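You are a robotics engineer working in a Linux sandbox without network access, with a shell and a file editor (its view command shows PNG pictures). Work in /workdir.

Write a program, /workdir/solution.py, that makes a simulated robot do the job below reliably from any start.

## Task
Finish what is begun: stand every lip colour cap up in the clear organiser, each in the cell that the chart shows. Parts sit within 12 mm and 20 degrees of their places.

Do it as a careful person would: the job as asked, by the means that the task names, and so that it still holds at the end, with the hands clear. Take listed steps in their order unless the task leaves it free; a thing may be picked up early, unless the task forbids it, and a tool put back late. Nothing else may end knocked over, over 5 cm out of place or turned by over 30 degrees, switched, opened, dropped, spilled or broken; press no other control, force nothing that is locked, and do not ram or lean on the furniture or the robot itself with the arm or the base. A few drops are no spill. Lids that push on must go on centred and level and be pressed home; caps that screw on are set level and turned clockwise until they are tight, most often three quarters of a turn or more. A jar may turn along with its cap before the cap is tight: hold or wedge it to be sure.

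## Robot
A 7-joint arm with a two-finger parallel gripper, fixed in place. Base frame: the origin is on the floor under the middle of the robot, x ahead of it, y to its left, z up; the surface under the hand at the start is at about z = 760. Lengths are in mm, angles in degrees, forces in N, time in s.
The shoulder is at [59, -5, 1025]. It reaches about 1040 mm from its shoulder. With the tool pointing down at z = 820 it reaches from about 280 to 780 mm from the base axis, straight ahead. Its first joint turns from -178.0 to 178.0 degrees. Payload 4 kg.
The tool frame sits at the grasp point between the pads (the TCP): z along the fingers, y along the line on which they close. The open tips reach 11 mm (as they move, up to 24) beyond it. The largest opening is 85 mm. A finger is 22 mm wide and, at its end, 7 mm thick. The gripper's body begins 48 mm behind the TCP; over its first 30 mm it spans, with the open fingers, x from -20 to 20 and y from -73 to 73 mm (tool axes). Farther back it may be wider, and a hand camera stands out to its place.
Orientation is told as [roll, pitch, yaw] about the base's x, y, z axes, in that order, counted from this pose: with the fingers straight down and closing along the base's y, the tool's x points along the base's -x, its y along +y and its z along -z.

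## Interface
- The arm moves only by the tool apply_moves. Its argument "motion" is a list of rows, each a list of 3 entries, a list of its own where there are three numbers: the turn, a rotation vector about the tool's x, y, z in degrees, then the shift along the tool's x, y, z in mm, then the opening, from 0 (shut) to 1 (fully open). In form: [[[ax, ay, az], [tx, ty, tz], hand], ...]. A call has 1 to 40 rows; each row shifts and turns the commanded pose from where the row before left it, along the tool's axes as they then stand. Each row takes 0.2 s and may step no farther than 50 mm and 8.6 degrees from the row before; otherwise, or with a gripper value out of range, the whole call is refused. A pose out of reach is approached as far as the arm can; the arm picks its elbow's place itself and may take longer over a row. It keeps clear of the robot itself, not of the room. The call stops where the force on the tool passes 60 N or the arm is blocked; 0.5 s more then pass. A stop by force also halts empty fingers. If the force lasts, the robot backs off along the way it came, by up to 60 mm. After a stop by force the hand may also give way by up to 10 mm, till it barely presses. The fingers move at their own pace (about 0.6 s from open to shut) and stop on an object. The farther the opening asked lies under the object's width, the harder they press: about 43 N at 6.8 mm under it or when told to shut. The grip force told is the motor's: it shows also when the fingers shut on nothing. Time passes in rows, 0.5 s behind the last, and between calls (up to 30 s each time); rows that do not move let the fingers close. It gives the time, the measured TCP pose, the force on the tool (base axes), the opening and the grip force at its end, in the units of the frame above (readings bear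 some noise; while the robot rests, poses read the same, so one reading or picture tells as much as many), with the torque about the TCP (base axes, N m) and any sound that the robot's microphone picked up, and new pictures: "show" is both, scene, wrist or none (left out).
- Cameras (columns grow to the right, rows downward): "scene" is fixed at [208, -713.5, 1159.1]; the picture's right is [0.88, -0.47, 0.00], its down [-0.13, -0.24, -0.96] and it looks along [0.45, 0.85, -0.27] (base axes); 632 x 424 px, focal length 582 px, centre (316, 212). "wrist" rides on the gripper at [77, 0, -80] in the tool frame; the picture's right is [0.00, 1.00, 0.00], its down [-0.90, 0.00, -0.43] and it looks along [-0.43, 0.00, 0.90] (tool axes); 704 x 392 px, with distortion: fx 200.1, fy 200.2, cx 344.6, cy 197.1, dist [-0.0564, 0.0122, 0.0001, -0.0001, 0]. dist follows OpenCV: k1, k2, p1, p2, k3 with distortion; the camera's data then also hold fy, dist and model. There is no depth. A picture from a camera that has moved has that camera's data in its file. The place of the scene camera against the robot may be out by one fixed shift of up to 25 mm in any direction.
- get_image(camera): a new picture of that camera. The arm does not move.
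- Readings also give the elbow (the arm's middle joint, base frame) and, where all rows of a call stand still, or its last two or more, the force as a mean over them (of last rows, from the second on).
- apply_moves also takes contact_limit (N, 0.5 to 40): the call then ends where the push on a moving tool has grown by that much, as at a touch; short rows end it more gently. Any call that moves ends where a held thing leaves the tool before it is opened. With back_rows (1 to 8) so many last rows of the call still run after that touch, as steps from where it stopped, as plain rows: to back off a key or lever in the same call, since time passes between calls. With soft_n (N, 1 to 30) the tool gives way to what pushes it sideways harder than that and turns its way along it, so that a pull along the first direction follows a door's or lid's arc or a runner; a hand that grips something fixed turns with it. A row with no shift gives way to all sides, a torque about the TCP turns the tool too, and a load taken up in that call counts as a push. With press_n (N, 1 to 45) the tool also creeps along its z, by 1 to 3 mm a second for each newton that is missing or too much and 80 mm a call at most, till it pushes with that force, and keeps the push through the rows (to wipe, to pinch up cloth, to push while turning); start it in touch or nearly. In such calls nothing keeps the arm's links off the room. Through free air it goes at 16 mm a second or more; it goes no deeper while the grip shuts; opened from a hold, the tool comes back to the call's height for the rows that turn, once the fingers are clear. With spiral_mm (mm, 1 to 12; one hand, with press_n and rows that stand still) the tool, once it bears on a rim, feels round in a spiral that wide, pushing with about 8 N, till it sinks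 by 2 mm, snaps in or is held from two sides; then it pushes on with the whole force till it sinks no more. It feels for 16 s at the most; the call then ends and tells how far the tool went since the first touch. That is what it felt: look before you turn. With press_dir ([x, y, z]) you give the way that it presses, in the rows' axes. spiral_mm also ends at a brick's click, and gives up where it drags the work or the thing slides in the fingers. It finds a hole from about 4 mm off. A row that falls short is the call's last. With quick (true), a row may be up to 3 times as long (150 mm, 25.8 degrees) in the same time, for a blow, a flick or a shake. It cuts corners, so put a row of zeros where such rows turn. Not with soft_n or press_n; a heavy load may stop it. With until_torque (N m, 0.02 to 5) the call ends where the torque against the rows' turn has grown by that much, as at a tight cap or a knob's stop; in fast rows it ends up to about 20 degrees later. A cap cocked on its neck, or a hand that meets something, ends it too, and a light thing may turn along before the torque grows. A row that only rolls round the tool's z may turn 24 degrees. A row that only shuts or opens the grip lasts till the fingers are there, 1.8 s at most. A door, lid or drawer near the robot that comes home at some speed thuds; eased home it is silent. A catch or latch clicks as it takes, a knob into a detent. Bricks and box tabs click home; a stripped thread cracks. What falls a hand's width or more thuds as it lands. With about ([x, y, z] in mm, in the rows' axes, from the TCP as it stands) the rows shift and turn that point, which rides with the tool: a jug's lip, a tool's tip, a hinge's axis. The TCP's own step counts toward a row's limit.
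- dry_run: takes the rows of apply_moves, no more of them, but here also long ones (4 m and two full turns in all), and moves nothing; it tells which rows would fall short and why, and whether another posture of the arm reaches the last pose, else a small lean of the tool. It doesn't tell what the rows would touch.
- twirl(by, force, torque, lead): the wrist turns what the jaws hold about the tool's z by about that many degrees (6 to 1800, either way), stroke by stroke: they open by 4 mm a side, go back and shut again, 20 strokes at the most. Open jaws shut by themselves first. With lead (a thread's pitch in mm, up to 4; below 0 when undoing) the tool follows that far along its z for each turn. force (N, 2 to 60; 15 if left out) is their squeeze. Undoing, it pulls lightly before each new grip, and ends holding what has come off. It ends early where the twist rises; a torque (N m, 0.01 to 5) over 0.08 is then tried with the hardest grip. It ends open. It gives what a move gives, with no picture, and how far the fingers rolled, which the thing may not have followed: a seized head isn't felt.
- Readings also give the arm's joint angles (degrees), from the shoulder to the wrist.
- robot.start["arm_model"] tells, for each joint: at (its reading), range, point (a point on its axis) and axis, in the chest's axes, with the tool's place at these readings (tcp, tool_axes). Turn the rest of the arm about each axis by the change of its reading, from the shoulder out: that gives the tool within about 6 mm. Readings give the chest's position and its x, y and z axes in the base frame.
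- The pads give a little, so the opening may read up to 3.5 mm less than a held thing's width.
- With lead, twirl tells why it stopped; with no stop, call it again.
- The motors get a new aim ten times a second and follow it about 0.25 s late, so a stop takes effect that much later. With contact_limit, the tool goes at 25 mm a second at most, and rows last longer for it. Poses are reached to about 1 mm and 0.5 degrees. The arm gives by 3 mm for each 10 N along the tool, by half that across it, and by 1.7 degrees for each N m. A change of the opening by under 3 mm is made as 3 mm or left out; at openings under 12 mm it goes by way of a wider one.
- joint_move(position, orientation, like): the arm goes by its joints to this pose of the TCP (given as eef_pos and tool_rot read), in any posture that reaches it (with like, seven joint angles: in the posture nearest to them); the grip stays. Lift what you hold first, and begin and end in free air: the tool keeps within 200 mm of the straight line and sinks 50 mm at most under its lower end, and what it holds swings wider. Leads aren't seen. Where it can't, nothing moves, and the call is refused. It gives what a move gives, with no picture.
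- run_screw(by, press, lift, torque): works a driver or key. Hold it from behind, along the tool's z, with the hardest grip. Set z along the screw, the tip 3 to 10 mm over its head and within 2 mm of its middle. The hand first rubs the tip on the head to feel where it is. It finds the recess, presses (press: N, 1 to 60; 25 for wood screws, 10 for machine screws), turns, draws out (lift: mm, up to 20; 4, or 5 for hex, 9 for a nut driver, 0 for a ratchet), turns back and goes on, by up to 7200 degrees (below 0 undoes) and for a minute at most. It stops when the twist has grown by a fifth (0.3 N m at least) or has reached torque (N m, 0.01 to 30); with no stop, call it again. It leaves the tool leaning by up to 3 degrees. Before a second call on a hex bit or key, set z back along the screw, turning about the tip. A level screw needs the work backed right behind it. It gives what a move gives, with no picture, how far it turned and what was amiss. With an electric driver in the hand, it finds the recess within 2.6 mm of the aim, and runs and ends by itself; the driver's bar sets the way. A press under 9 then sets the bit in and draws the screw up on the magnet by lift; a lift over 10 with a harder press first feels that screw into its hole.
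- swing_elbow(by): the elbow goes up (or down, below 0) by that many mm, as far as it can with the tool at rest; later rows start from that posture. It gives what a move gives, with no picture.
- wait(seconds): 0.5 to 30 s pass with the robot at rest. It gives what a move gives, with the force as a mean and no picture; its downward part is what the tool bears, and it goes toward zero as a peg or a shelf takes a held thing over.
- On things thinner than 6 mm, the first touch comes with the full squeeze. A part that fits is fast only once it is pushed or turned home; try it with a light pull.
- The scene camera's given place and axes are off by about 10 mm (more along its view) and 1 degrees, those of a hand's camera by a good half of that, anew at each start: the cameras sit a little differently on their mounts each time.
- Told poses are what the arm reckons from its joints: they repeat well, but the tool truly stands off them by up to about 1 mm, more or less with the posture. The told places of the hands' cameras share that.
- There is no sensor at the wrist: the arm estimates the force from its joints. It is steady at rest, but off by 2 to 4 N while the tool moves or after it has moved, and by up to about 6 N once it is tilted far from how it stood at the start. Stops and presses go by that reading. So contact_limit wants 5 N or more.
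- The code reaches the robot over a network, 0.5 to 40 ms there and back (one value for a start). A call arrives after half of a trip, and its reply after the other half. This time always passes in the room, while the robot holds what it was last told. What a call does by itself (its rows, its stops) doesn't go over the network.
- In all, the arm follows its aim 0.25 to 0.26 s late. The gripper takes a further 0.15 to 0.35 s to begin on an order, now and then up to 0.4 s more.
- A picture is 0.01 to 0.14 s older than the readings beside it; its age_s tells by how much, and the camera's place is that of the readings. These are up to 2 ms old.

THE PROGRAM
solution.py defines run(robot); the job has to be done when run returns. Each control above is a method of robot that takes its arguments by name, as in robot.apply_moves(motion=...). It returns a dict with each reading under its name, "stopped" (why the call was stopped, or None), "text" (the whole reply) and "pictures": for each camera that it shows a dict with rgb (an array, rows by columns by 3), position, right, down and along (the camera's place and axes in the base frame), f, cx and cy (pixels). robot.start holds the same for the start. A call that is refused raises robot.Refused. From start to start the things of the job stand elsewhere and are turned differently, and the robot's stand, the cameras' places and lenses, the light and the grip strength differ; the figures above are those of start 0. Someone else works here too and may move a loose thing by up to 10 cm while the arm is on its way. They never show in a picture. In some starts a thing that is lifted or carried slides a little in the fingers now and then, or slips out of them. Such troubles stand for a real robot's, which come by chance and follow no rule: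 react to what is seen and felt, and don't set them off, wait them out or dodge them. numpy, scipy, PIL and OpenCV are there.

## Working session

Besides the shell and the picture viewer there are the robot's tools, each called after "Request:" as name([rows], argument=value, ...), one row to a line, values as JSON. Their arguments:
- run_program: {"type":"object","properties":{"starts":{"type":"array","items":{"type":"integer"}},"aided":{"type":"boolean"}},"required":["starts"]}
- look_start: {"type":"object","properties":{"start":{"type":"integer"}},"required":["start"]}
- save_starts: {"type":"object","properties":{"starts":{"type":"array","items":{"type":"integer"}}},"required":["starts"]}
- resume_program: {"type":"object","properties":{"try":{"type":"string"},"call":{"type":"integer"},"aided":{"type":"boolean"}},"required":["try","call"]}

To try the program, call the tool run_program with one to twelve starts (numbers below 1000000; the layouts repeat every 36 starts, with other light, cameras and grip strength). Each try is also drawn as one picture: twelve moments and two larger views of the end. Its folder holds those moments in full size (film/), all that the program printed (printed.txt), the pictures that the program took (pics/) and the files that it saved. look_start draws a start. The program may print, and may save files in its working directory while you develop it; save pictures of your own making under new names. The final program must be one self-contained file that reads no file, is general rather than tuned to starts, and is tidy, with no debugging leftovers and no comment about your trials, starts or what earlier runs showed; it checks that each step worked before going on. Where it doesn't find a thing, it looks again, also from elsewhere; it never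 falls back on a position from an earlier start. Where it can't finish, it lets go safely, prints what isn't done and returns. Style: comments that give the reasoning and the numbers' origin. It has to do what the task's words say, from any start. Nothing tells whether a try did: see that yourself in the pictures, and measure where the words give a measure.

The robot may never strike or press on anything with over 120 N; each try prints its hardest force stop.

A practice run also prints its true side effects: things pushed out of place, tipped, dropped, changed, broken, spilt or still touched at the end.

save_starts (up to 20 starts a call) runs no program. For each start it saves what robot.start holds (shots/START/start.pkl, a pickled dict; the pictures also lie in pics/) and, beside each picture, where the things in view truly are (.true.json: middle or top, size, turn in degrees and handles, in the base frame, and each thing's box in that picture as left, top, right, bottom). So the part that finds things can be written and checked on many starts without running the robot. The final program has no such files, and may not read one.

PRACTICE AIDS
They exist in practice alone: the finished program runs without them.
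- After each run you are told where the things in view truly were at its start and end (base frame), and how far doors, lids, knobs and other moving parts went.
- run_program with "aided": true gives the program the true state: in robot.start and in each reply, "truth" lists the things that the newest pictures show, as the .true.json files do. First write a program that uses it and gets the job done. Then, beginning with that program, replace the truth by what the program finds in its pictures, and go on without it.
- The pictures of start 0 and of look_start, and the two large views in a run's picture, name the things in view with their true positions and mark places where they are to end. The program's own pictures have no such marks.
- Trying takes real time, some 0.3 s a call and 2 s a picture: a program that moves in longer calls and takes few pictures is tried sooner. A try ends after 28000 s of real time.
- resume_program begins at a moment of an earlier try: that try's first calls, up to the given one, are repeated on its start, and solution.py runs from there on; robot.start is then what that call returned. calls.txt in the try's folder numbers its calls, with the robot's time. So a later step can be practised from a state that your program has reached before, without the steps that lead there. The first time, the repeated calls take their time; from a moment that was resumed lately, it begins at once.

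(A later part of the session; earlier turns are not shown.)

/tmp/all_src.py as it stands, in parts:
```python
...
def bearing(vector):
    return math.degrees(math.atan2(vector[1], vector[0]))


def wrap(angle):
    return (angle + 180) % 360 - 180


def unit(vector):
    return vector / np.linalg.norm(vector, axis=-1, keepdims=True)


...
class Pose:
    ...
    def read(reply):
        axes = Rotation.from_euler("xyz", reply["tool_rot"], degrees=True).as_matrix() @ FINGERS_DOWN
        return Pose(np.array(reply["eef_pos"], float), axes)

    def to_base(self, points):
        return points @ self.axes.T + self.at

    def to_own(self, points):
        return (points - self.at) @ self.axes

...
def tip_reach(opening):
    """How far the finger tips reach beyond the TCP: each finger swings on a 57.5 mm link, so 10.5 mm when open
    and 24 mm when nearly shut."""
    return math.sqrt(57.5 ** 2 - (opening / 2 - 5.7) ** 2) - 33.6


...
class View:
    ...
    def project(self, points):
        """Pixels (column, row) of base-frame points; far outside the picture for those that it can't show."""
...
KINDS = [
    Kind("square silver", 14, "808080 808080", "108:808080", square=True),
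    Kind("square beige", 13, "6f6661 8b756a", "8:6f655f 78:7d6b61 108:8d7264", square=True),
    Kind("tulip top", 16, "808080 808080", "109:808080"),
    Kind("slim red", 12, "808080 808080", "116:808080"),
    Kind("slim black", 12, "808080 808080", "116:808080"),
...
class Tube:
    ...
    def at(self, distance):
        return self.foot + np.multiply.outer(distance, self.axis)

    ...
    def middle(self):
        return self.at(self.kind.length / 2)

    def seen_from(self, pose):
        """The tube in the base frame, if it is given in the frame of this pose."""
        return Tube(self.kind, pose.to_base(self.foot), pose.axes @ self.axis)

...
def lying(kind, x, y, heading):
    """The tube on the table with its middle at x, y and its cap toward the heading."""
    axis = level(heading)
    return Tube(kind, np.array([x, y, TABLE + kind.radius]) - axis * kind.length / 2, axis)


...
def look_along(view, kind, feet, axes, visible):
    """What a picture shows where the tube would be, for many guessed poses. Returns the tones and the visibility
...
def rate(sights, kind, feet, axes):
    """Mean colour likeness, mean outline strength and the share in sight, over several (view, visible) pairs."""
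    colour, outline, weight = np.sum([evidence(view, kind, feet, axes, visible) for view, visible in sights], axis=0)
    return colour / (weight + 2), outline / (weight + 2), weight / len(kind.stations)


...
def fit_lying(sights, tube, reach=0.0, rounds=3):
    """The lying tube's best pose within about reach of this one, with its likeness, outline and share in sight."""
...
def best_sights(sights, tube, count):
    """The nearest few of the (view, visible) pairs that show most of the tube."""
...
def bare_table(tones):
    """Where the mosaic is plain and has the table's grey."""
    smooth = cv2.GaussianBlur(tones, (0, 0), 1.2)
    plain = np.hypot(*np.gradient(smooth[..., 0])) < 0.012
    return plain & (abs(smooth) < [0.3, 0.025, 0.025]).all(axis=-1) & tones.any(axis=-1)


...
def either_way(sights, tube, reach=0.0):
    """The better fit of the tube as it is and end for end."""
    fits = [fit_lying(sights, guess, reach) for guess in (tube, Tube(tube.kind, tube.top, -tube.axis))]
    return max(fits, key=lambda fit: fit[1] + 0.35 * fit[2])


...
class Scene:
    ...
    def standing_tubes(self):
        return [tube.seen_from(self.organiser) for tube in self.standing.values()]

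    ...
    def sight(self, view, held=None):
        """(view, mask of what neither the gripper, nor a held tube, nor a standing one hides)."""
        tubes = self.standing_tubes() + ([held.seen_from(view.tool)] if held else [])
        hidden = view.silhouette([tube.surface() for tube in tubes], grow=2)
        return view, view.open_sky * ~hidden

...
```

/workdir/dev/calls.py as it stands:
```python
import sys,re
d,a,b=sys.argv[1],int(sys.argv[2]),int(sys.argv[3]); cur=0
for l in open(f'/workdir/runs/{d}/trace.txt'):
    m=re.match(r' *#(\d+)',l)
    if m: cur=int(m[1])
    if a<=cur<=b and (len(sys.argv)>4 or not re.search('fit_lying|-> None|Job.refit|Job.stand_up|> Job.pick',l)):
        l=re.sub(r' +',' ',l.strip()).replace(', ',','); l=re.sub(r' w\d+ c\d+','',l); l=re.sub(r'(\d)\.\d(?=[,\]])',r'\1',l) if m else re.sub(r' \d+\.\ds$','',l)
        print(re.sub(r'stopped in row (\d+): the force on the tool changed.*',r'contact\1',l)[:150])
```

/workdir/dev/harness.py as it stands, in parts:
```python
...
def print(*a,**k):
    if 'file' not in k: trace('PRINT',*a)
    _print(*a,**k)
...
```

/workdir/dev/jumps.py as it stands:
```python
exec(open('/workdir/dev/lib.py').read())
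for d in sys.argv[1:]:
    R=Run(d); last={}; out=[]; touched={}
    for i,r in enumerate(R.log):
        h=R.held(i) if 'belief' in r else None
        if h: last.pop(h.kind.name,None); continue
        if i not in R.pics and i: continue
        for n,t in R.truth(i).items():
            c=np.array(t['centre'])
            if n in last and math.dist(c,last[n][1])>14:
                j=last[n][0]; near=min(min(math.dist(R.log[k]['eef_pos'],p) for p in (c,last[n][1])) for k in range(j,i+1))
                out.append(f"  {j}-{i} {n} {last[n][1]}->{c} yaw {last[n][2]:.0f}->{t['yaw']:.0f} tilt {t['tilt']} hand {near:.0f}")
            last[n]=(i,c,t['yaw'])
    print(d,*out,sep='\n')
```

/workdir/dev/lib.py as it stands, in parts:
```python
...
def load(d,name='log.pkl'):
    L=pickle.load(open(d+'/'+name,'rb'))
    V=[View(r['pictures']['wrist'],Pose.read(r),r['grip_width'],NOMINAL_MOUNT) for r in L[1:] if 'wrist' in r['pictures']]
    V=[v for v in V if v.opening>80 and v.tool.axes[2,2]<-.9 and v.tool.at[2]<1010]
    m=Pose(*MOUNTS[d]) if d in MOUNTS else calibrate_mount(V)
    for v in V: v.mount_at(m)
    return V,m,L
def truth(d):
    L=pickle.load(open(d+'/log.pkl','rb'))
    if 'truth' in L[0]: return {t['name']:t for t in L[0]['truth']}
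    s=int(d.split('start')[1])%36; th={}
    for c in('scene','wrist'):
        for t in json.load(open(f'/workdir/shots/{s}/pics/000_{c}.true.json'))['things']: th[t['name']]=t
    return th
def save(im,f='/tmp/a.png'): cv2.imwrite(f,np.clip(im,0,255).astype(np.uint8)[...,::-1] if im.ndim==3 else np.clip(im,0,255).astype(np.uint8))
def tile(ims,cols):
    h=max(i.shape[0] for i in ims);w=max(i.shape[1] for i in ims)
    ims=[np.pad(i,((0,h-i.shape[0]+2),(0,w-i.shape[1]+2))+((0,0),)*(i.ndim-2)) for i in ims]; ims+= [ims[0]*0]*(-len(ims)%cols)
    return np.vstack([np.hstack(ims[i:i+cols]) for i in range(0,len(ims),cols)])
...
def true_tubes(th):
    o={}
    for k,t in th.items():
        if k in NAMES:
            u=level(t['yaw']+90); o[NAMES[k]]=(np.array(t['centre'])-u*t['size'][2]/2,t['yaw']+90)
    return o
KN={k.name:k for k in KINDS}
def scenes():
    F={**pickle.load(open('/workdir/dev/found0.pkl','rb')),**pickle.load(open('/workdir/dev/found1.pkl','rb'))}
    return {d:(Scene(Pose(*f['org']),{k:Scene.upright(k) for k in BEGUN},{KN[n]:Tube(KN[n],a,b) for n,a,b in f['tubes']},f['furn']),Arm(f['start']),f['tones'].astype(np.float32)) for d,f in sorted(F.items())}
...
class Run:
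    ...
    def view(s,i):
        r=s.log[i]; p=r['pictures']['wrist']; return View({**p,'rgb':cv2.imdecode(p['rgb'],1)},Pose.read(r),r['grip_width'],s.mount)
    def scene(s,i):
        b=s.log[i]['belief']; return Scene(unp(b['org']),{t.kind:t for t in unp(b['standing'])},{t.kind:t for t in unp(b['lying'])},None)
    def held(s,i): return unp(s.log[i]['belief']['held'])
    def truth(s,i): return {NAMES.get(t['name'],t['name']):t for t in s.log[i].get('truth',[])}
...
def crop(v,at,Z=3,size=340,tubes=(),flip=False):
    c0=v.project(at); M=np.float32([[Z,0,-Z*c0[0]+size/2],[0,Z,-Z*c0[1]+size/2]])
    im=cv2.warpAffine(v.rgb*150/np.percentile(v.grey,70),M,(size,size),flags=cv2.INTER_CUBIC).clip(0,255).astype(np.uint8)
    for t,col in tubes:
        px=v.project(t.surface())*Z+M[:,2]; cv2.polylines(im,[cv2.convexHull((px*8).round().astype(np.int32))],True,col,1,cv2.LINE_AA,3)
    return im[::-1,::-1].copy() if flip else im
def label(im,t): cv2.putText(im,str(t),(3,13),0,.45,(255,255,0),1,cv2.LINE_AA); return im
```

View /tmp/a.png

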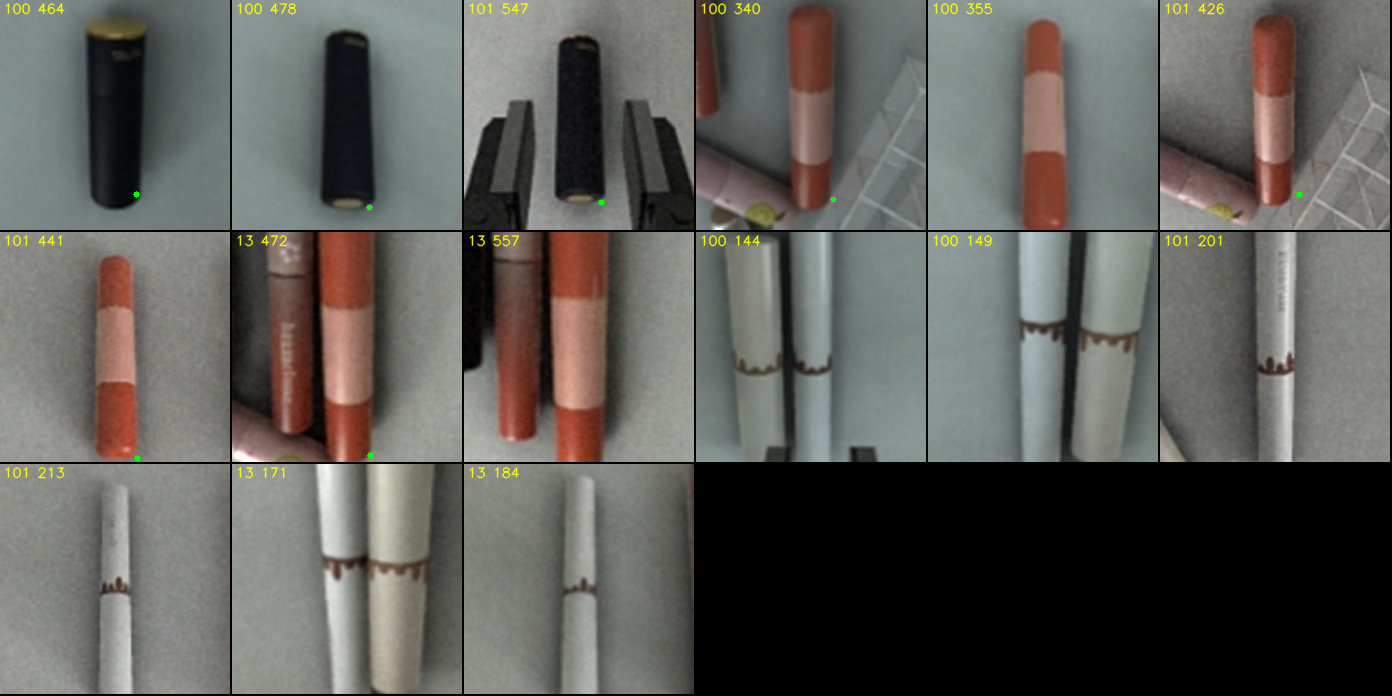

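```bash
cd /workdir; cat dev/evalfind.py; cat > /tmp/dirs.py <<'E'
exec(open('/workdir/dev/lib.py').read())
import collections
F={**pickle.load(open('/workdir/dev/found0.pkl','rb')),**pickle.load(open('/workdir/dev/found1.pkl','rb'))}
M=collections.defaultdict(list); I=collections.defaultdict(list)
for d,(S,arm,_) in scenes().items():
    V,m,L=load(d); T=true_tubes(truth(d)); sights=[S.sight(v) for v in V]
    for k,t in S.lying.items():
        if k.name in T and abs(wrap(T[k.name][1]-bearing(t.axis)))>90: t=Tube(k,t.top,-t.axis); print('wrong',d,k.name)
        s=best_sights(sights,t,3); sc=lambda f:f[1]+.35*f[2]
        a=sc(fit_lying(s,t,4.5)); b=sc(fit_lying(s,Tube(k,t.top,-t.axis),4.5)); M[k.name].append(a-b)
        if k.width==18 and 'stripes' not in k.name:
            I[k.name].append(a-max(sc(either_way(s,lying(o,*t.middle[:2],bearing(t.axis)))) for o in KINDS[19:23] if o is not k))
for k,v in M.items(): print(k,len(v),np.sort(v)[:5],np.median(v).round(2))
for k,v in I.items(): print('ID',k,np.sort(v)[:6],np.median(v).round(2))
E
OMP_NUM_THREADS=1 timeout 550 python /tmp/dirs.py
```

```text
exec(open('/workdir/dev/lib.py').read())
out={}
for d in (OLD+SURVEYS)[int(sys.argv[1])::int(sys.argv[2])]:
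    V,m,L=load(d); T=true_tubes(truth(d)); sights=[(v,v.open_sky) for v in V]; t0=time.time()
    S=Scene(fit_organiser(sights,guess_organiser(sights))[0],{k:Scene.upright(k) for k in BEGUN},{},None)
    sights=[S.sight(v) for v in V]; tones=mosaic(sights); want=[k for k in KINDS if k not in BEGUN]
    S.map_table(V); F=list(S.lying.values()); msg=''; E=[]; lo=(9,'');mg=(9,'')
    for t in F:
        near=best_sights(sights,t,3); c,o,s=[x[0] for x in rate(near,t.kind,t.foot[None],t.axis[None])]; lo=min(lo,(round(float(c),2),t.kind.name))
        r=fit_lying(near,Tube(t.kind,t.top,-t.axis)); mg=min(mg,(round(float(c+.35*o-r[1]-.35*r[2]),3),t.kind.name))
        if t.kind.name in T:
            f,h=T[t.kind.name]; mid=f+level(h)*t.kind.length/2; e=[(t.middle-mid)@level(h),(t.middle-mid)@level(h+90),wrap(bearing(t.axis)-h)]
            if np.abs(e).max()>3: msg+=f' {t.kind.name} {np.array(e)}'
            else: E.append(e)
    print(d[14:],len(F),'%.1fs'%(time.time()-t0),np.sqrt(np.mean(np.square(E),0)),lo,mg,[k.name for k in want if k not in S.lying],msg,flush=True)
    out[d]=dict(tubes=[(t.kind.name,t.foot,t.axis) for t in F],org=(S.organiser.at,S.organiser.axes),furn=S.furniture,tones=tones.astype(np.float16),start={k:L[0][k] for k in('arm_model','chest position')})
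pickle.dump(out,open(f'/workdir/dev/found{sys.argv[1]}.pkl','wb'))
square beige 19 [0.13 0.14 0.14 0.15 0.16] 0.16
slim white, crusted 19 [0.06 0.06 0.06 0.07 0.07] 0.07
long, all pink 19 [0.1  0.1  0.1  0.12 0.12] 0.12
short, black cap 19 [0.47 0.48 0.5  0.5  0.51] 0.55
long, black cap 19 [0.51 0.51 0.52 0.52 0.54] 0.58
dark red, grey cap 19 [0.38 0.39 0.39 0.4  0.4 ] 0.42
mauve, pink cap 19 [0.36 0.37 0.4  0.41 0.41] 0.44
cream, crusted 19 [0.07 0.08 0.08 0.08 0.08] 0.09
red, silver cap 19 [0.45 0.53 0.54 0.55 0.55] 0.7
all purple 19 [0.11 0.11 0.11 0.12 0.12] 0.14
coral and pink 19 [0.06 0.07 0.08 0.09 0.11] 0.14
flowers on the cap 19 [0.42 0.43 0.45 0.58 0.59] 0.61
red stripes 19 [0.31 0.39 0.44 0.45 0.47] 0.5
black lipstick 19 [0.02 0.03 0.03 0.04 0.07] 0.09
pale pink, lemon 19 [0.48 0.49 0.5  0.5  0.5 ] 0.52
lilac cap, no lemon 19 [0.42 0.44 0.48 0.49 0.49] 0.51
peach, lemon 19 [0.46 0.47 0.47 0.47 0.47] 0.5
square pink lipstick 19 [0.24 0.31 0.31 0.33 0.33] 0.35
brown, gold cap 19 [0.44 0.6  0.6  0.64 0.66] 0.74
ID pale pink, lemon [0.3  0.3  0.32 0.32 0.32 0.32] 0.33
ID lilac cap, no lemon [0.21 0.22 0.23 0.23 0.23 0.23] 0.23
ID peach, lemon [0.2  0.22 0.24 0.24 0.24 0.25] 0.26
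```

```bash
cd /workdir; cat > /tmp/cachesv.py <<'E'
# cache of survey views (tones + masks) with the tubes found there, including re-surveys in full runs
exec(open('/workdir/dev/lib.py').read())
NM=['slim white, crusted','cream, crusted','coral and pink','black lipstick','long, all pink','all purple','square beige']
import collections
M=collections.defaultdict(list)
def test(sights,t):
    s=best_sights(sights,t,3); k=t.kind
    a=fit_lying(s,t,4.5); b=fit_lying(s,Tube(k,t.top,-t.axis),4.5)
    mid=(a[0].middle+b[0].middle)/2; ax=unit(a[0].axis-b[0].axis)
    c=rate(s,k,np.array([mid-ax*k.length/2,mid+ax*k.length/2]),np.array([ax,-ax]))[0]
    M[k.name].append((a[1]+.35*a[2]-b[1]-.35*b[2],c[0]-c[1]))
for d,(S,arm,_) in scenes().items():
    V,m,L=load(d); sights=[S.sight(v) for v in V]
    for n in NM: test(sights,S.lying[KN[n]])
n0={k:len(v) for k,v in M.items()}
for d in ['015_start100','015_start101','015_start13']:
    R=Run(d); c=0
    for i,n,a,r in R.ev:
        if n=='Job.survey' and 20<i<700:
            S=R.scene(i+1); sights=[S.sight(R.view(j)) for j in range(i-6,i+1)]
            for n in NM:
                if KN[n] in S.lying: test(sights,S.lying[KN[n]])
for k,v in M.items():
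    v=np.array(v); a=v[:n0[k]]; print(k,'old',a.mean(0),a.std(0),a.min(0),'\n    later',v[n0[k]:,0][:14],v[n0[k]:,1][:14])
E
OMP_NUM_THREADS=1 timeout 570 python /tmp/cachesv.py
```

```text
slim white, crusted old [0.07 0.07] [0.01 0.  ] [0.06 0.06] 
    later [0.07 0.08] [0.06 0.07]
cream, crusted old [0.09 0.08] [0.01 0.01] [0.07 0.07] 
    later [0.09 0.06 0.07 0.08] [0.09 0.06 0.06 0.07]
coral and pink old [0.13 0.12] [0.03 0.03] [0.06 0.05] 
    later [0.11 0.15 0.15 0.11 0.1  0.12 0.1  0.11 0.09] [0.1  0.15 0.13 0.09 0.08 0.09 0.09 0.1  0.08]
black lipstick old [0.08 0.07] [0.03 0.03] [0.02 0.02] 
    later [0.11 0.09 0.09 0.09 0.1  0.09 0.11 0.09 0.1 ] [0.08 0.08 0.09 0.02 0.07 0.02 0.08 0.02 0.01]
long, all pink old [0.12 0.14] [0.01 0.01] [0.1  0.11] 
    later [0.11 0.12] [0.13 0.14]
all purple old [0.14 0.12] [0.02 0.02] [0.11 0.06] 
    later [0.15 0.14 0.16 0.14 0.11 0.11 0.12 0.11 0.12] [0.13 0.12 0.14 0.12 0.11 0.11 0.12 0.11 0.11]
square beige old [0.16 0.17] [0.01 0.02] [0.13 0.12] 
    later [] []
```

```bash
cd /workdir; cat > /tmp/t.py <<'E'
exec(open('/workdir/dev/lib.py').read())
ims=[];k=KN['black lipstick']
for d,(S,arm,_) in list(scenes().items())[::3][:6]:
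    V,m,L=load(d); t=S.lying[k]
    for v,vis in best_sights([S.sight(v) for v in V],t,3):
        im=crop(v,t.middle,3,226); p=(v.project(t.top+8*t.axis)-v.project(t.middle))*3+113; cv2.circle(im,(int(p[0]),int(p[1])),2,(0,255,0),-1)
        (b,e,f),(bs,es,fs)=look_along(v,k,t.foot[None],t.axis[None],vis)
        ims.append(label(im,'%.1f %.1f  %.2f %.2f'%(*fs[0].min(1),*f[0,:,:,2].mean(1))))
save(tile(ims,6))
E
python /tmp/t.py
```

```text
(no output)
```

View /tmp/a.png

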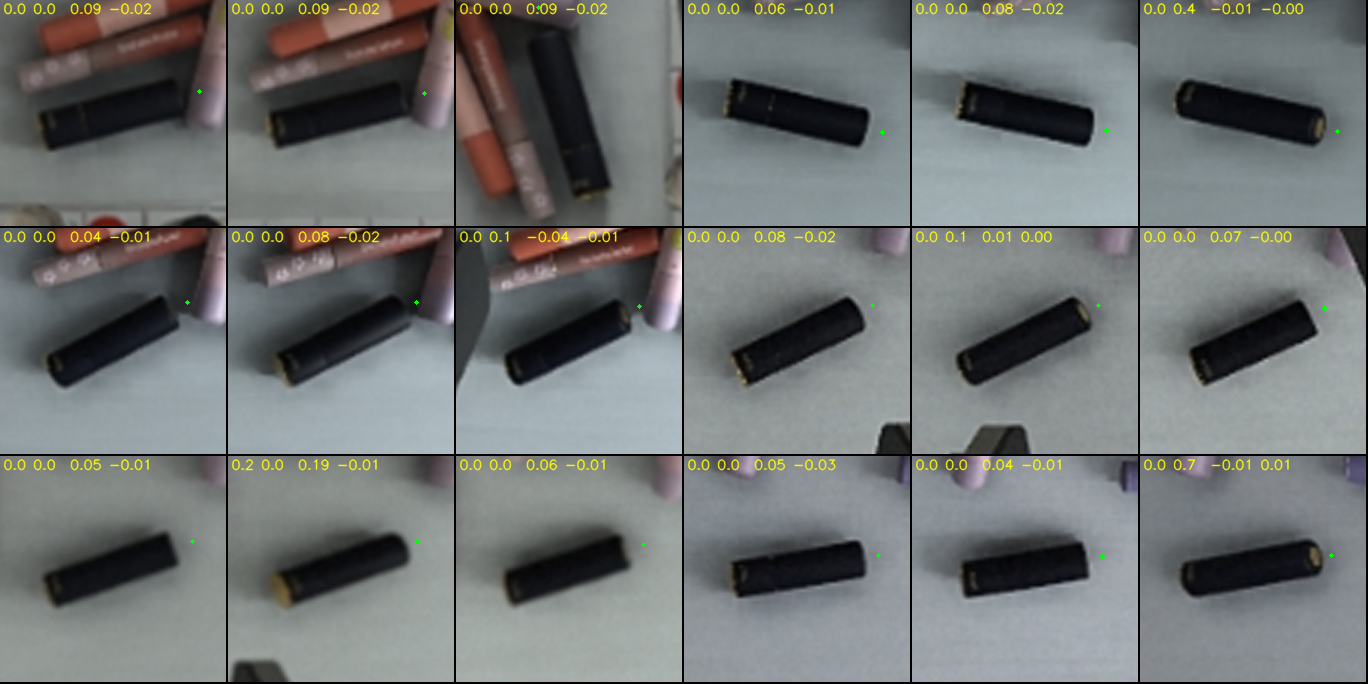

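```bash
cd /workdir; cat > /tmp/t.py <<'E'
exec(open('/workdir/dev/lib.py').read())
R=Run('015_start100'); ims=[];ims2=[]
for i,n,a,r in R.ev:
    if n=='seating':
        v=R.view(i); h=R.held(i).seen_from(v.tool)
        j=next(p for p in R.pics if p>i); w=R.view(j); t=R.scene(j).standing[h.kind].seen_from(R.scene(j).organiser)
        ims.append(label(crop(v,h.at(h.kind.length*.55),1.5,226,[(h,(0,255,0))],True),i)); ims2.append(label(crop(w,t.at(h.kind.length*.6),1.5,226,[(t,(0,255,0))],True),j))
s=[0,1,3,6,7,8,12,13,14,15,16,17]
save(tile([ims[i] for i in s[:6]]+[ims2[i] for i in s[:6]]+[ims[i] for i in s[6:]]+[ims2[i] for i in s[6:]],6))
E
python /tmp/t.py
```

```text
(no output)
```

View /tmp/a.png

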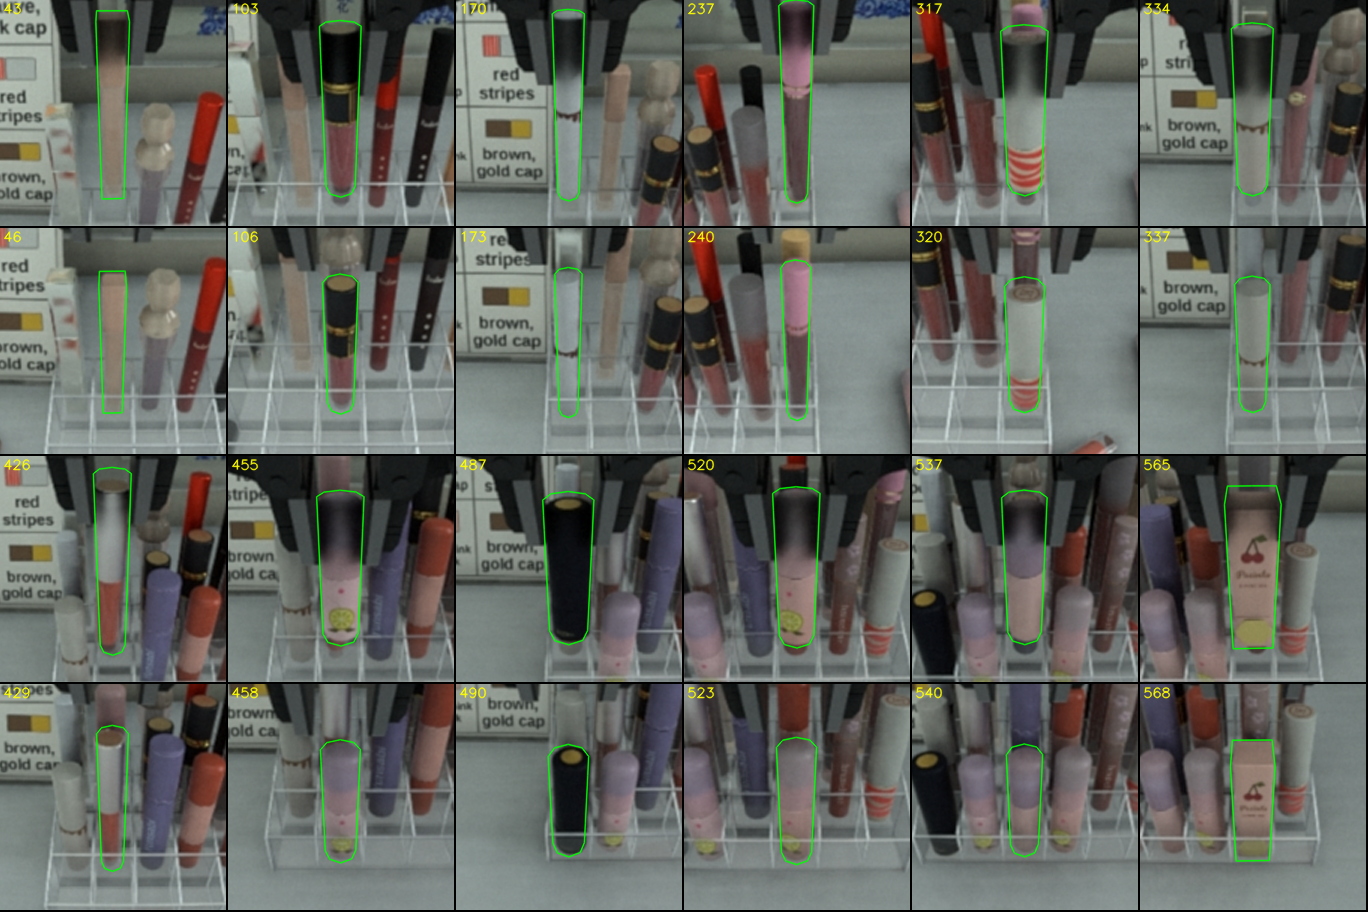

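```bash
cd /workdir; cat > /tmp/t.py <<'E'
exec(open('/workdir/dev/lib.py').read())
R=Run('015_start101'); ims=[]
print(R.pics[-12:])
for i in R.pics[-10:-7]+R.pics[-7:-1][1:4]:
    v=R.view(i); S=R.scene(i); ims.append(label(crop(v,S.organiser.to_base(np.array([0,0,70.])),1.6,440,[],i<R.pics[-7]),i))
save(tile(ims,3))
for d,(S,arm,t) in scenes().items():
    b=bare_table(t)[:,250:500].mean(1); x=300+1.5*np.argmax(b>.3); print(d[-7:],x,S.organiser.at[:2].round(),end=' | ')
E
python /tmp/t.py
```

```text
[764, 765, 766, 767, 768, 771, 772, 773, 774, 775, 776, 777]
_start0 300.0 [526.  24.] | _start4 300.0 [478. -86.] | _start1 300.0 [746.  14.] | start18 300.0 [746.  63.] | start19 300.0 [695. -37.] | start20 300.0 [746.  13.] | start26 300.0 [741.  13.] | _start6 300.0 [478. -33.] | start13 300.0 [477. 102.] | start38 300.0 [722.  61.] | start43 300.0 [734. -93.] | start47 313.5 [712. -38.] | start50 300.0 [696. -37.] | start51 300.0 [697.  63.] | start64 300.0 [696. -87.] | start66 300.0 [747.  12.] | start69 313.5 [698.  14.] | start70 300.0 [757. -90.] | start72 300.0 [526.  24.] | 
```

View /tmp/a.png

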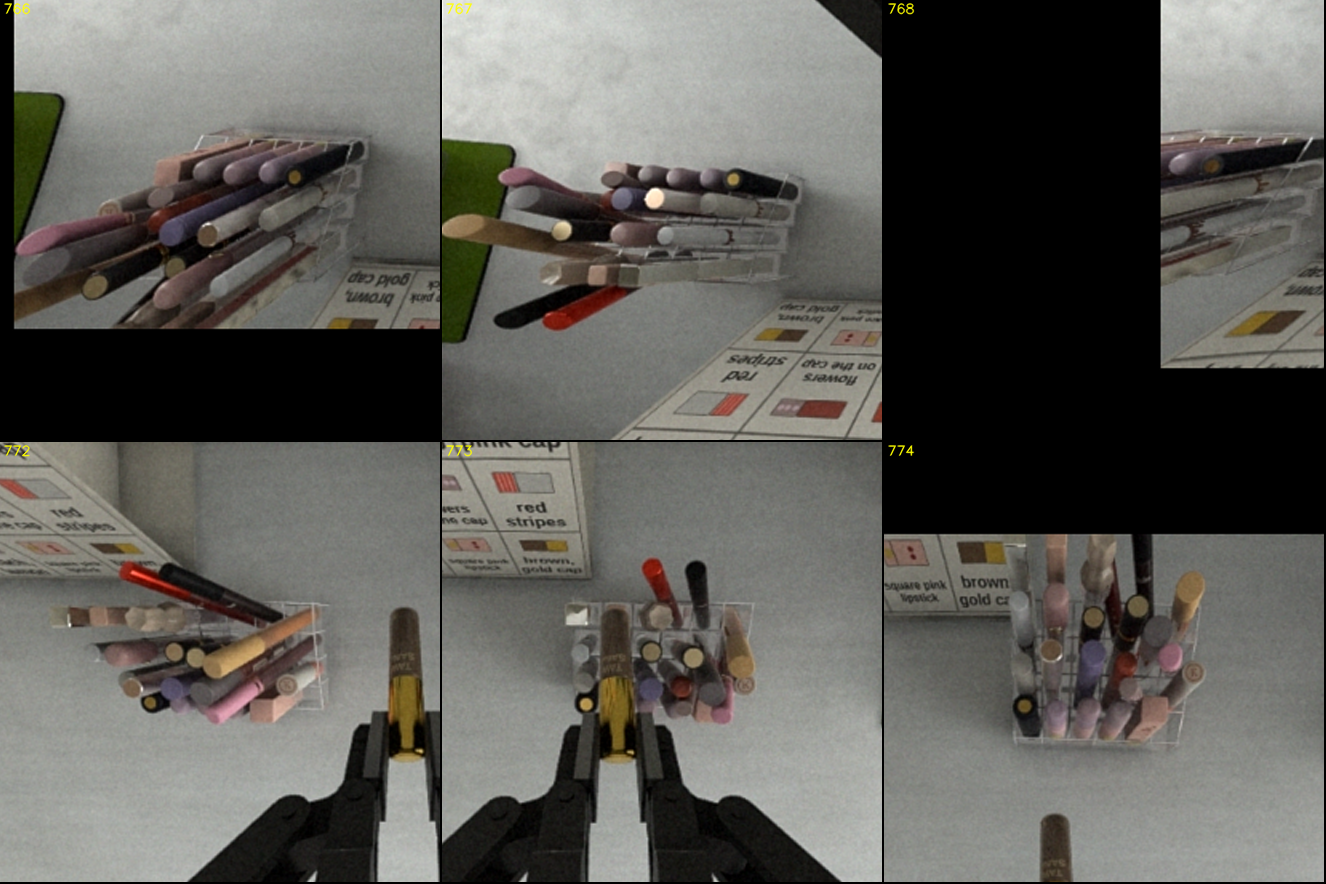

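```bash
cd /workdir; cat > /tmp/t.py <<'E'
exec(open('/workdir/dev/lib.py').read())
ims=[]
for d,sel in(('015_start101',(0,6,12,17)),('015_start100',(0,6,12,17))):
    R=Run(d); E=[i for i,n,a,r in R.ev if n=='seating']
    for s in sel:
        i=E[s]; v=R.view(i); S=R.scene(i); ims.append(label(crop(v,S.organiser.to_base(np.array([0,0,80.])),1.0,340,[(t,(0,255,0)) for t in S.standing_tubes() if t.kind in KINDS[:6]],True),i))
save(tile(ims,4))
E
python /tmp/t.py
```

```text
(no output)
```

View /tmp/a.png

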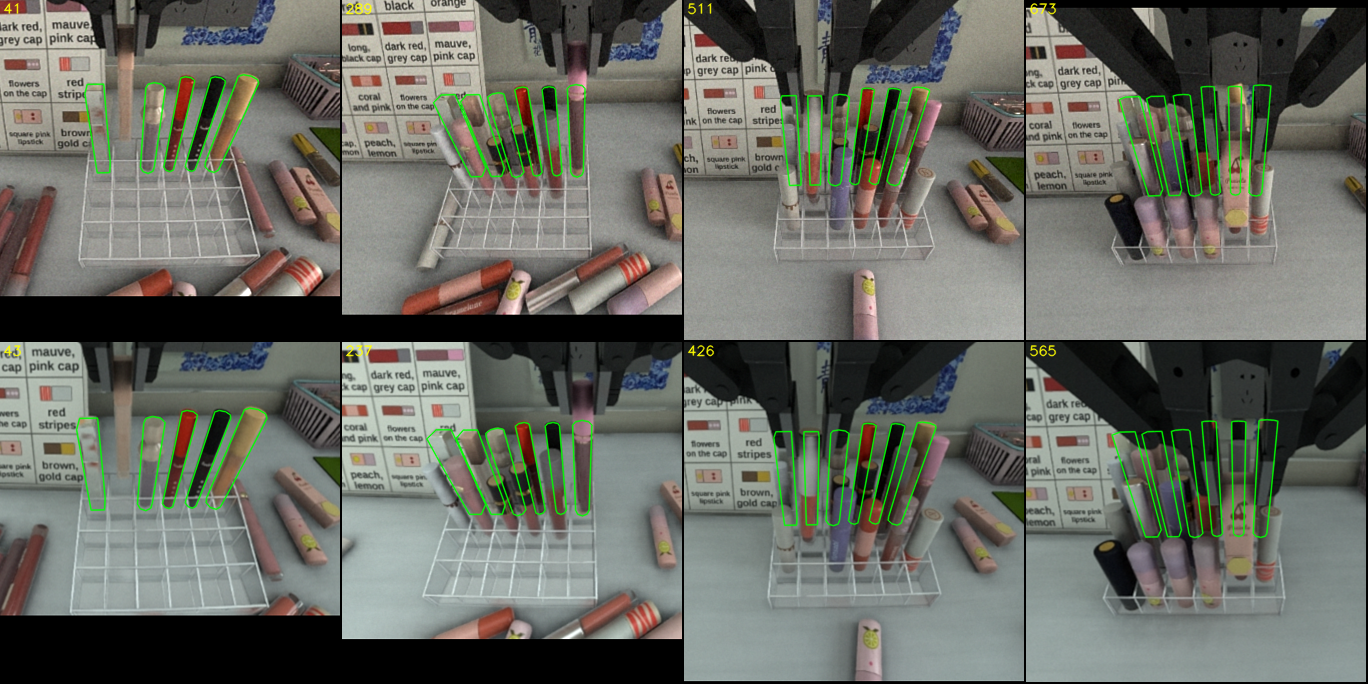

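```bash
cd /workdir; python dev/jumps.py runs/015_start13 2>&1 | tail -22 | cut -c1-170; python dev/calls.py 015_start13 612 648 | cut -c1-135
```

```text
Traceback (most recent call last):
  File "/workdir/dev/jumps.py", line 3, in <module>
    R=Run(d); last={}; out=[]; touched={}
  File "<string>", line 46, in __init__
FileNotFoundError: [Errno 2] No such file or directory: '/workdir/runs/runs/015_start13/log.pkl'
#612 apply [453,115,905] [-0,-27,-4] F [-2,-2,1] g 20.4 0.0 J [ 27 13 0 131 51 19 102] PIC
Job.insert -> True
>> Job.advance red,silver cap
standing_grip -> G(P[653.9 -6.5 781.5][ 0. 62. -152.8] w23.0 room3.0 cost0.1)
#613 apply [452,115,1066] [-0,-27,-4] F [-2,-2,0] g 20.4 0.0 J [ 7 -2 -19 111 18 48 140]
#614 joint [600,66,983] [33,-18,-58] F [-2,-4,1] g 20.4 0.2 J [ -4 17 -15 113 28 14 93]
#615 joint [664,21,891] [44,19,-92] F [-2,-5,1] g 20.4 0.1 J [-14 35 -10 117 39 -20 45]
#616 joint [654,-6,827] [0,61,-152] F [-2,-4,1] g 20.4 0.2 J [-26 52 -7 120 51 -53 -3]
#617 apply [653,-6,826] [0,61,-153] F [-2,-5,2] g 85.1 0.0 J [-25 52 -7 120 50 -53 -3] PIC
standing_grip -> G(P[650.9 -4.2 781.5][ -0. 62. -154.6] w23.0 room3.0 cost0.1)
#618 apply [651,-4,807] [0,62,-154] F [-2,-5,2] g 22.9 0.1 J [-24 56 -6 121 46 -56 1]
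#619 apply [650,-3,781] [0,61,-154] F [-2,-4,3] g 23.3 0.0 J [-24 59 -6 120 45 -58 3]
#620 apply [650,-3,781] [0,61,-154] F [-2,-5,3] g 15.5 35.5 J [-24 59 -6 120 44 -58 4]
#621 apply [650,-4,826] [-0,61,-154] F [-1,-5,2] g 15.5 36.2 J [-24 52 -6 122 47 -54 -2] PIC
Job.pick -> True
>>> Job.insert
#622 joint [662,42,882] [42,16,-91] F [-2,-4,2] g 15.5 35.5 J [ -6 34 -4 116 39 -18 43]
#623 joint [602,96,990] [30,-21,-56] F [-2,-3,2] g 15.5 35.8 J [ 11 16 -4 111 30 18 90]
#624 joint [455,141,1092] [0,-28,-4] F [-2,-4,0] g 15.5 35.5 J [ 24 -1 -7 106 19 53 136]
#625 apply [455,140,932] [-0,-27,-4] F [-1,-4,0] g 15.9 35.7 J [ 33 11 2 127 40 24 110] PIC
fit_organiser -> (P[478.4 105.1 760. ][180. 0. 175.4],0.84)
seating -> (3.50,0)
#626 apply [455,144,916] [0,-28,-4] F [-4,-3,1] g 15.5 35.7 J [ 36 13 5 128 46 21 103] STOP contact9
#627 apply [455,144,928] [0,-28,-4] F [-4,-4,2] g 15.5 35.7 J [ 34 12 3 127 42 23 107] PIC
#628 apply [456,144,910] [0,-27,-4] F [-2,-3,2] g 15.5 35.6 J [ 35 14 5 128 46 21 103] STOP contact10
#629 apply [456,144,922] [0,-27,-4] F [-2,-3,-0] g 15.5 35.7 J [ 34 13 2 127 43 23 107] PIC
#630 apply [452,144,886] [-0,-28,-4] F [-4,-4,2] g 15.2 36.0 J [ 41 18 11 131 57 16 91]
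#631 apply [453,144,887] [-0,-28,-4] F [-3,-3,1] g 18.9 0.1 J [ 40 17 10 131 56 16 92]
#632 apply [453,144,922] [-0,-28,-4] F [-3,-2,0] g 18.9 0.0 J [ 30 13 -2 127 47 24 102] PIC
Job.insert -> True
>> Job.advance pale pink,lemon
standing_grip -> G(P[661. -51.9 781.5][ 0. 62. 175.1] w26.0 room3.0 cost0.0)
#633 apply [453,144,1007] [-0,-28,-4] F [-4,-2,2] g 18.9 0.0 J [ 18 4 -15 118 29 39 123]
#634 joint [528,157,961] [33,-7,-61] F [-3,-2,2] g 18.9 0.0 J [ 10 13 -11 121 17 13 85]
#635 joint [613,94,946] [38,31,-109] F [-2,-3,2] g 18.9 0.1 J [ -2 23 -11 124 6 -14 46]
#636 joint [660,-52,947] [0,62,175] F [-3,-5,3] g 18.9 0.0 J [-11 32 -7 128 -3 -41 5]
#637 apply [660,-51,825] [0,61,175] F [-2,-4,2] g 85.1 0.0 J [ -9 52 -6 128 -2 -62 5] PIC
standing_grip -> G(P[661.5 -51.3 781.5][ 0. 62. 175.1] w26.0 room3.0 cost0.0)
#638 apply [660,-51,808] [0,61,175] F [-1,-4,2] g 25.9 0.0 J [ -9 55 -6 128 -1 -64 5]
#639 apply [662,-51,781] [-0,62,174] F [-3,-6,3] g 25.9 0.0 J [ -9 60 -5 126 -1 -68 5]
#640 apply [662,-51,781] [-0,62,174] F [-3,-6,3] g 18.1 36.2 J [ -9 60 -5 126 -1 -68 5]
#641 apply [660,-50,826] [0,61,175] F [-3,-5,2] g 18.1 36.4 J [ -9 52 -6 128 -2 -62 5] PIC
Job.pick -> True
>>> Job.insert
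#642 apply [661,-50,946] [0,61,175] F [-3,-4,3] g 18.1 35.6 J [ -9 31 -6 128 -3 -41 5]
#643 joint [611,97,955] [39,29,-109] F [-2,-3,1] g 18.1 35.8 J [ 6 21 -3 124 9 -12 42]
#644 joint [519,160,983] [33,-9,-61] F [-2,-2,1] g 18.1 35.8 J [ 19 10 -3 120 15 17 86]
#645 joint [431,146,1037] [-0,-27,-4] F [-2,-2,0] g 18.1 35.8 J [ 29 -1 -5 116 25 45 126]
#646 apply [430,147,878] [0,-27,-4] F [-4,-2,2] g 18.1 35.5 J [ 54 18 24 134 53 12 92] PIC
fit_organiser -> (P[480.4 101.9 760. ][180. 0. 176.6],1.00)
seating -> (0.50,0)
#647 apply [431,142,860] [0,-27,-3] F [-4,-2,4] g 18.1 35.8 J [ 60 22 34 136 60 4 87] STOP contact10
#648 apply [433,142,872] [0,-27,-3] F [-3,-4,1] g 18.1 36.0 J [ 54 19 26 135 57 8 90] PIC
```

```bash
cd /workdir; cat > /tmp/t.py <<'E'
exec(open('/workdir/dev/lib.py').read())
R=Run('015_start13'); ims=[]
for i in (617,621,625,627,629,632):
    t=R.truth(i).get('red, silver cap'); v=R.view(i); h=R.held(i); S=R.scene(i); k=KN['red, silver cap']
    print(i,t and (v.tool.to_own(np.array(t['centre'])),t['centre'],t['tilt'],t['yaw'],t['size']),h and h.at(28),R.truth(i).get('clear lipstick organiser',{}).get('centre'))
    b=h.seen_from(v.tool) if h else S.lying[k] if k in S.lying else S.standing[k].seen_from(S.organiser)
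    ims.append(label(crop(v,b.middle,1.5,340,[(b,(0,255,0))],True),i))
save(tile(ims,3))
E
python /tmp/t.py; python dev/jumps.py 015_start13 | tail -12 | cut -c1-400
```

```text
617 (array([-13.38,   2.93,  99.14]), [727.0, 28.0, 768.0], 90, 116.0, [15.0, 15.0, 64.0]) None [478.0, 102.0, 791.0]
621 (array([27.04,  9.38, 78.99]), [729.0, 23.0, 813.0], 90, 108.0, [15.0, 15.0, 64.0]) [27.74  0.   81.25] [478.0, 102.0, 791.0]
625 (array([27.19, 12.  , 77.24]), [468.0, 151.0, 851.0], 11, -117.0, [15.0, 15.0, 64.0]) [27.74  0.   81.25] [478.0, 105.0, 791.0]
627 (array([28.32,  8.94, 77.6 ]), [468.0, 153.0, 847.0], 8, -117.0, [15.0, 15.0, 64.0]) [27.74  0.   81.25] [478.0, 105.0, 791.0]
629 (array([36.85,  6.18, 71.35]), [458.0, 151.0, 842.0], 13, -119.0, [15.0, 15.0, 64.0]) [27.74  0.   81.25] [478.0, 105.0, 791.0]
632 (array([ 65.12,   0.29, 108.05]), [447.0, 145.0, 796.0], 16, -116.0, [15.0, 15.0, 64.0]) None [478.0, 105.0, 791.0]
015_start13
  637-665 clear lipstick organiser [478. 105. 791.]->[487.  92. 791.] yaw -95->-91 tilt 0 hand 91
  637-665 cream, crusted [471. 171. 798.]->[474. 152. 796.] yaw -72->-68 tilt 0 hand 77
  637-665 red, silver cap [447. 145. 796.]->[453. 126. 795.] yaw -116->-113 tilt 21 hand 66
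  637-665 flowers on the cap [457.  75. 802.]->[467.  60. 802.] yaw 176->180 tilt 30 hand 92
  637-665 red stripes [461.  42. 789.]->[473.  28. 789.] yaw -106->-102 tilt 0 hand 126
  637-665 short, black cap [492. 114. 806.]->[500. 101. 806.] yaw -120->-116 tilt 0 hand 85
  637-665 long, black cap [490.  88. 813.]->[500.  76. 813.] yaw -54->-50 tilt 0 hand 92
```

View /tmp/a.png

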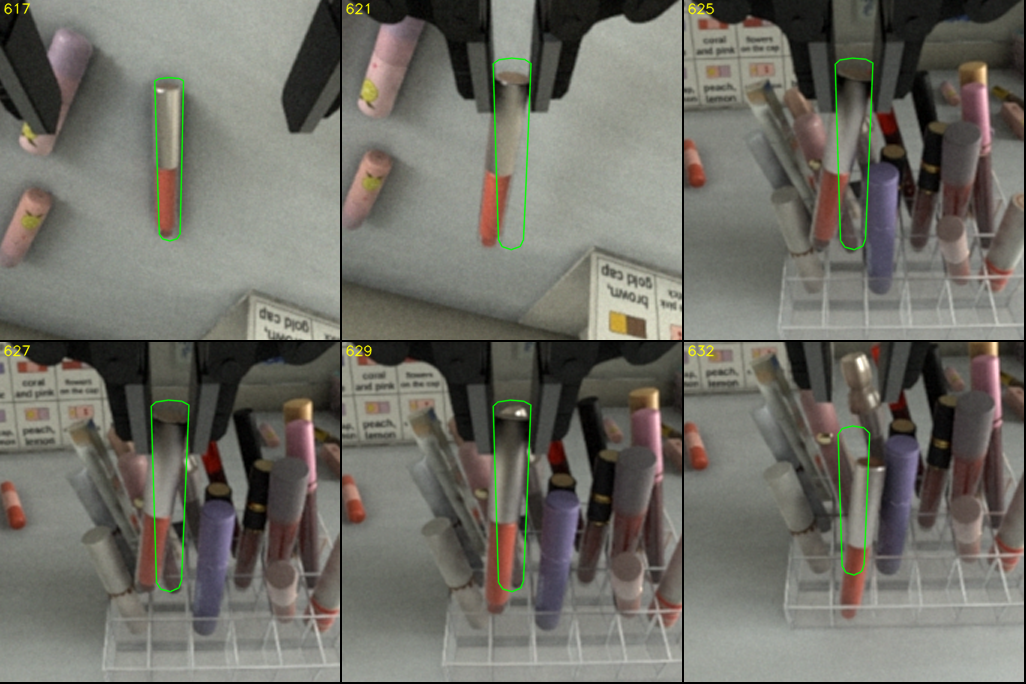

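```bash
cd /workdir; cat > /tmp/t.py <<'E'
exec(open('/workdir/dev/lib.py').read())
import collections
E=collections.defaultdict(list); D={}; ims={}
for d in ['015_start100','015_start101','015_start13','013_start1','013_start13','013_start19']:
    R=Run(d)
    for i,n,a,r in R.ev:
        if n=='Job.pick' and r and i<700 and 'wrist' in R.log[i]['pictures']:
            h=R.held(i); v=R.view(i)
            if abs(v.tool.axes[2,2])>.6: continue
            t=R.truth(i).get(h.kind.name)
            D[h.kind.name]=h.kind.length-(np.array([0,0,tip_reach(h.kind.width)])-h.foot)@h.axis
            if d=='015_start100': ims[h.kind.name]=label(crop(v,h.seen_from(v.tool).at(h.kind.length-12),2.2,190,[(h.seen_from(v.tool),(0,255,0))],True),h.kind.name[:14])
            if t: e=v.tool.to_own(np.array(t['centre']))-h.at(t['size'][2]/2); E[h.kind.name].append((-e@h.axis,e@np.cross([0,1,0],h.axis),e[1]))
for k,v in E.items(): v=np.array(v); print(k[:12],'depth %.0f'%D[k],'out',v[:,0].round(1),'perp',v[:,1].round(1),'side',v[:,2].round(1))
save(tile(list(ims.values()),7))
E
python /tmp/t.py
```

```text
short, black depth 21 out [0.9 1.6 0.5] perp [-0.  -0.8 -0.1] side [-0.7 -2.2  0.9]
slim white,  depth 22 out [-1.1 -2.3 -0.1] perp [-0.3 -0.1  0.1] side [ 0.5 -1.9  0.6]
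long, all pi depth 13 out [3.3 2.  2.2] perp [-0.1 -0.2 -0.5] side [ 1.6 -1.2  1.4]
red stripes depth 21 out [-0.8 -0.5  0.6] perp [ 0.2 -0.4 -0.2] side [-1.2 -2.8  0.6]
cream, crust depth 21 out [ 0.1 -1.8  0.1] perp [ 0.  -0.1  0.1] side [ 0.2 -2.1  0.1]
coral and pi depth 21 out [ 1.3 -0.1] perp [0.1 0.3] side [ 0.7 -2.4]
flowers on t depth 19 out [0.2 1.4 2.1] perp [-0.7  0.4 -0.3] side [ 0.3 -0.6  1.8]
all purple depth 22 out [ 2.5 -0.5 -0.1] perp [-0.4 -0.2  0.5] side [-0.3 -2.1  0.4]
red, silver  depth 13 out [1.3 2.2 1.7] perp [ 0.  -0.4 -0.5] side [ 2.5 -0.1  9.4]
pale pink, l depth 22 out [ 0.1 -1.1  0.8  0.7] perp [ 0.  -0.1 -0.4  0.3] side [-0.1 -2.4  0.5  0.3]
black lipsti depth 12 out [0.9 1.4] perp [0.2 0.3] side [-1.4 -1.1]
peach, lemon depth 21 out [0.2 0.5] perp [-0.   0.1] side [-0.4 -2.2]
lilac cap, n depth 13 out [1.2 0.9] perp [0.  0.1] side [-0.6 -2.5]
square pink  depth 13 out [ 0.7  0.5 -0.2] perp [-0.7 -0.  -0.4] side [-1.2 -2.7 -2.3]
brown, gold  depth 14 out [1.2 1.1] perp [ 0.3 -0.1] side [-2.  -2.7]
long, black  depth 20 out [1.7] perp [-0.3] side [1.2]
```

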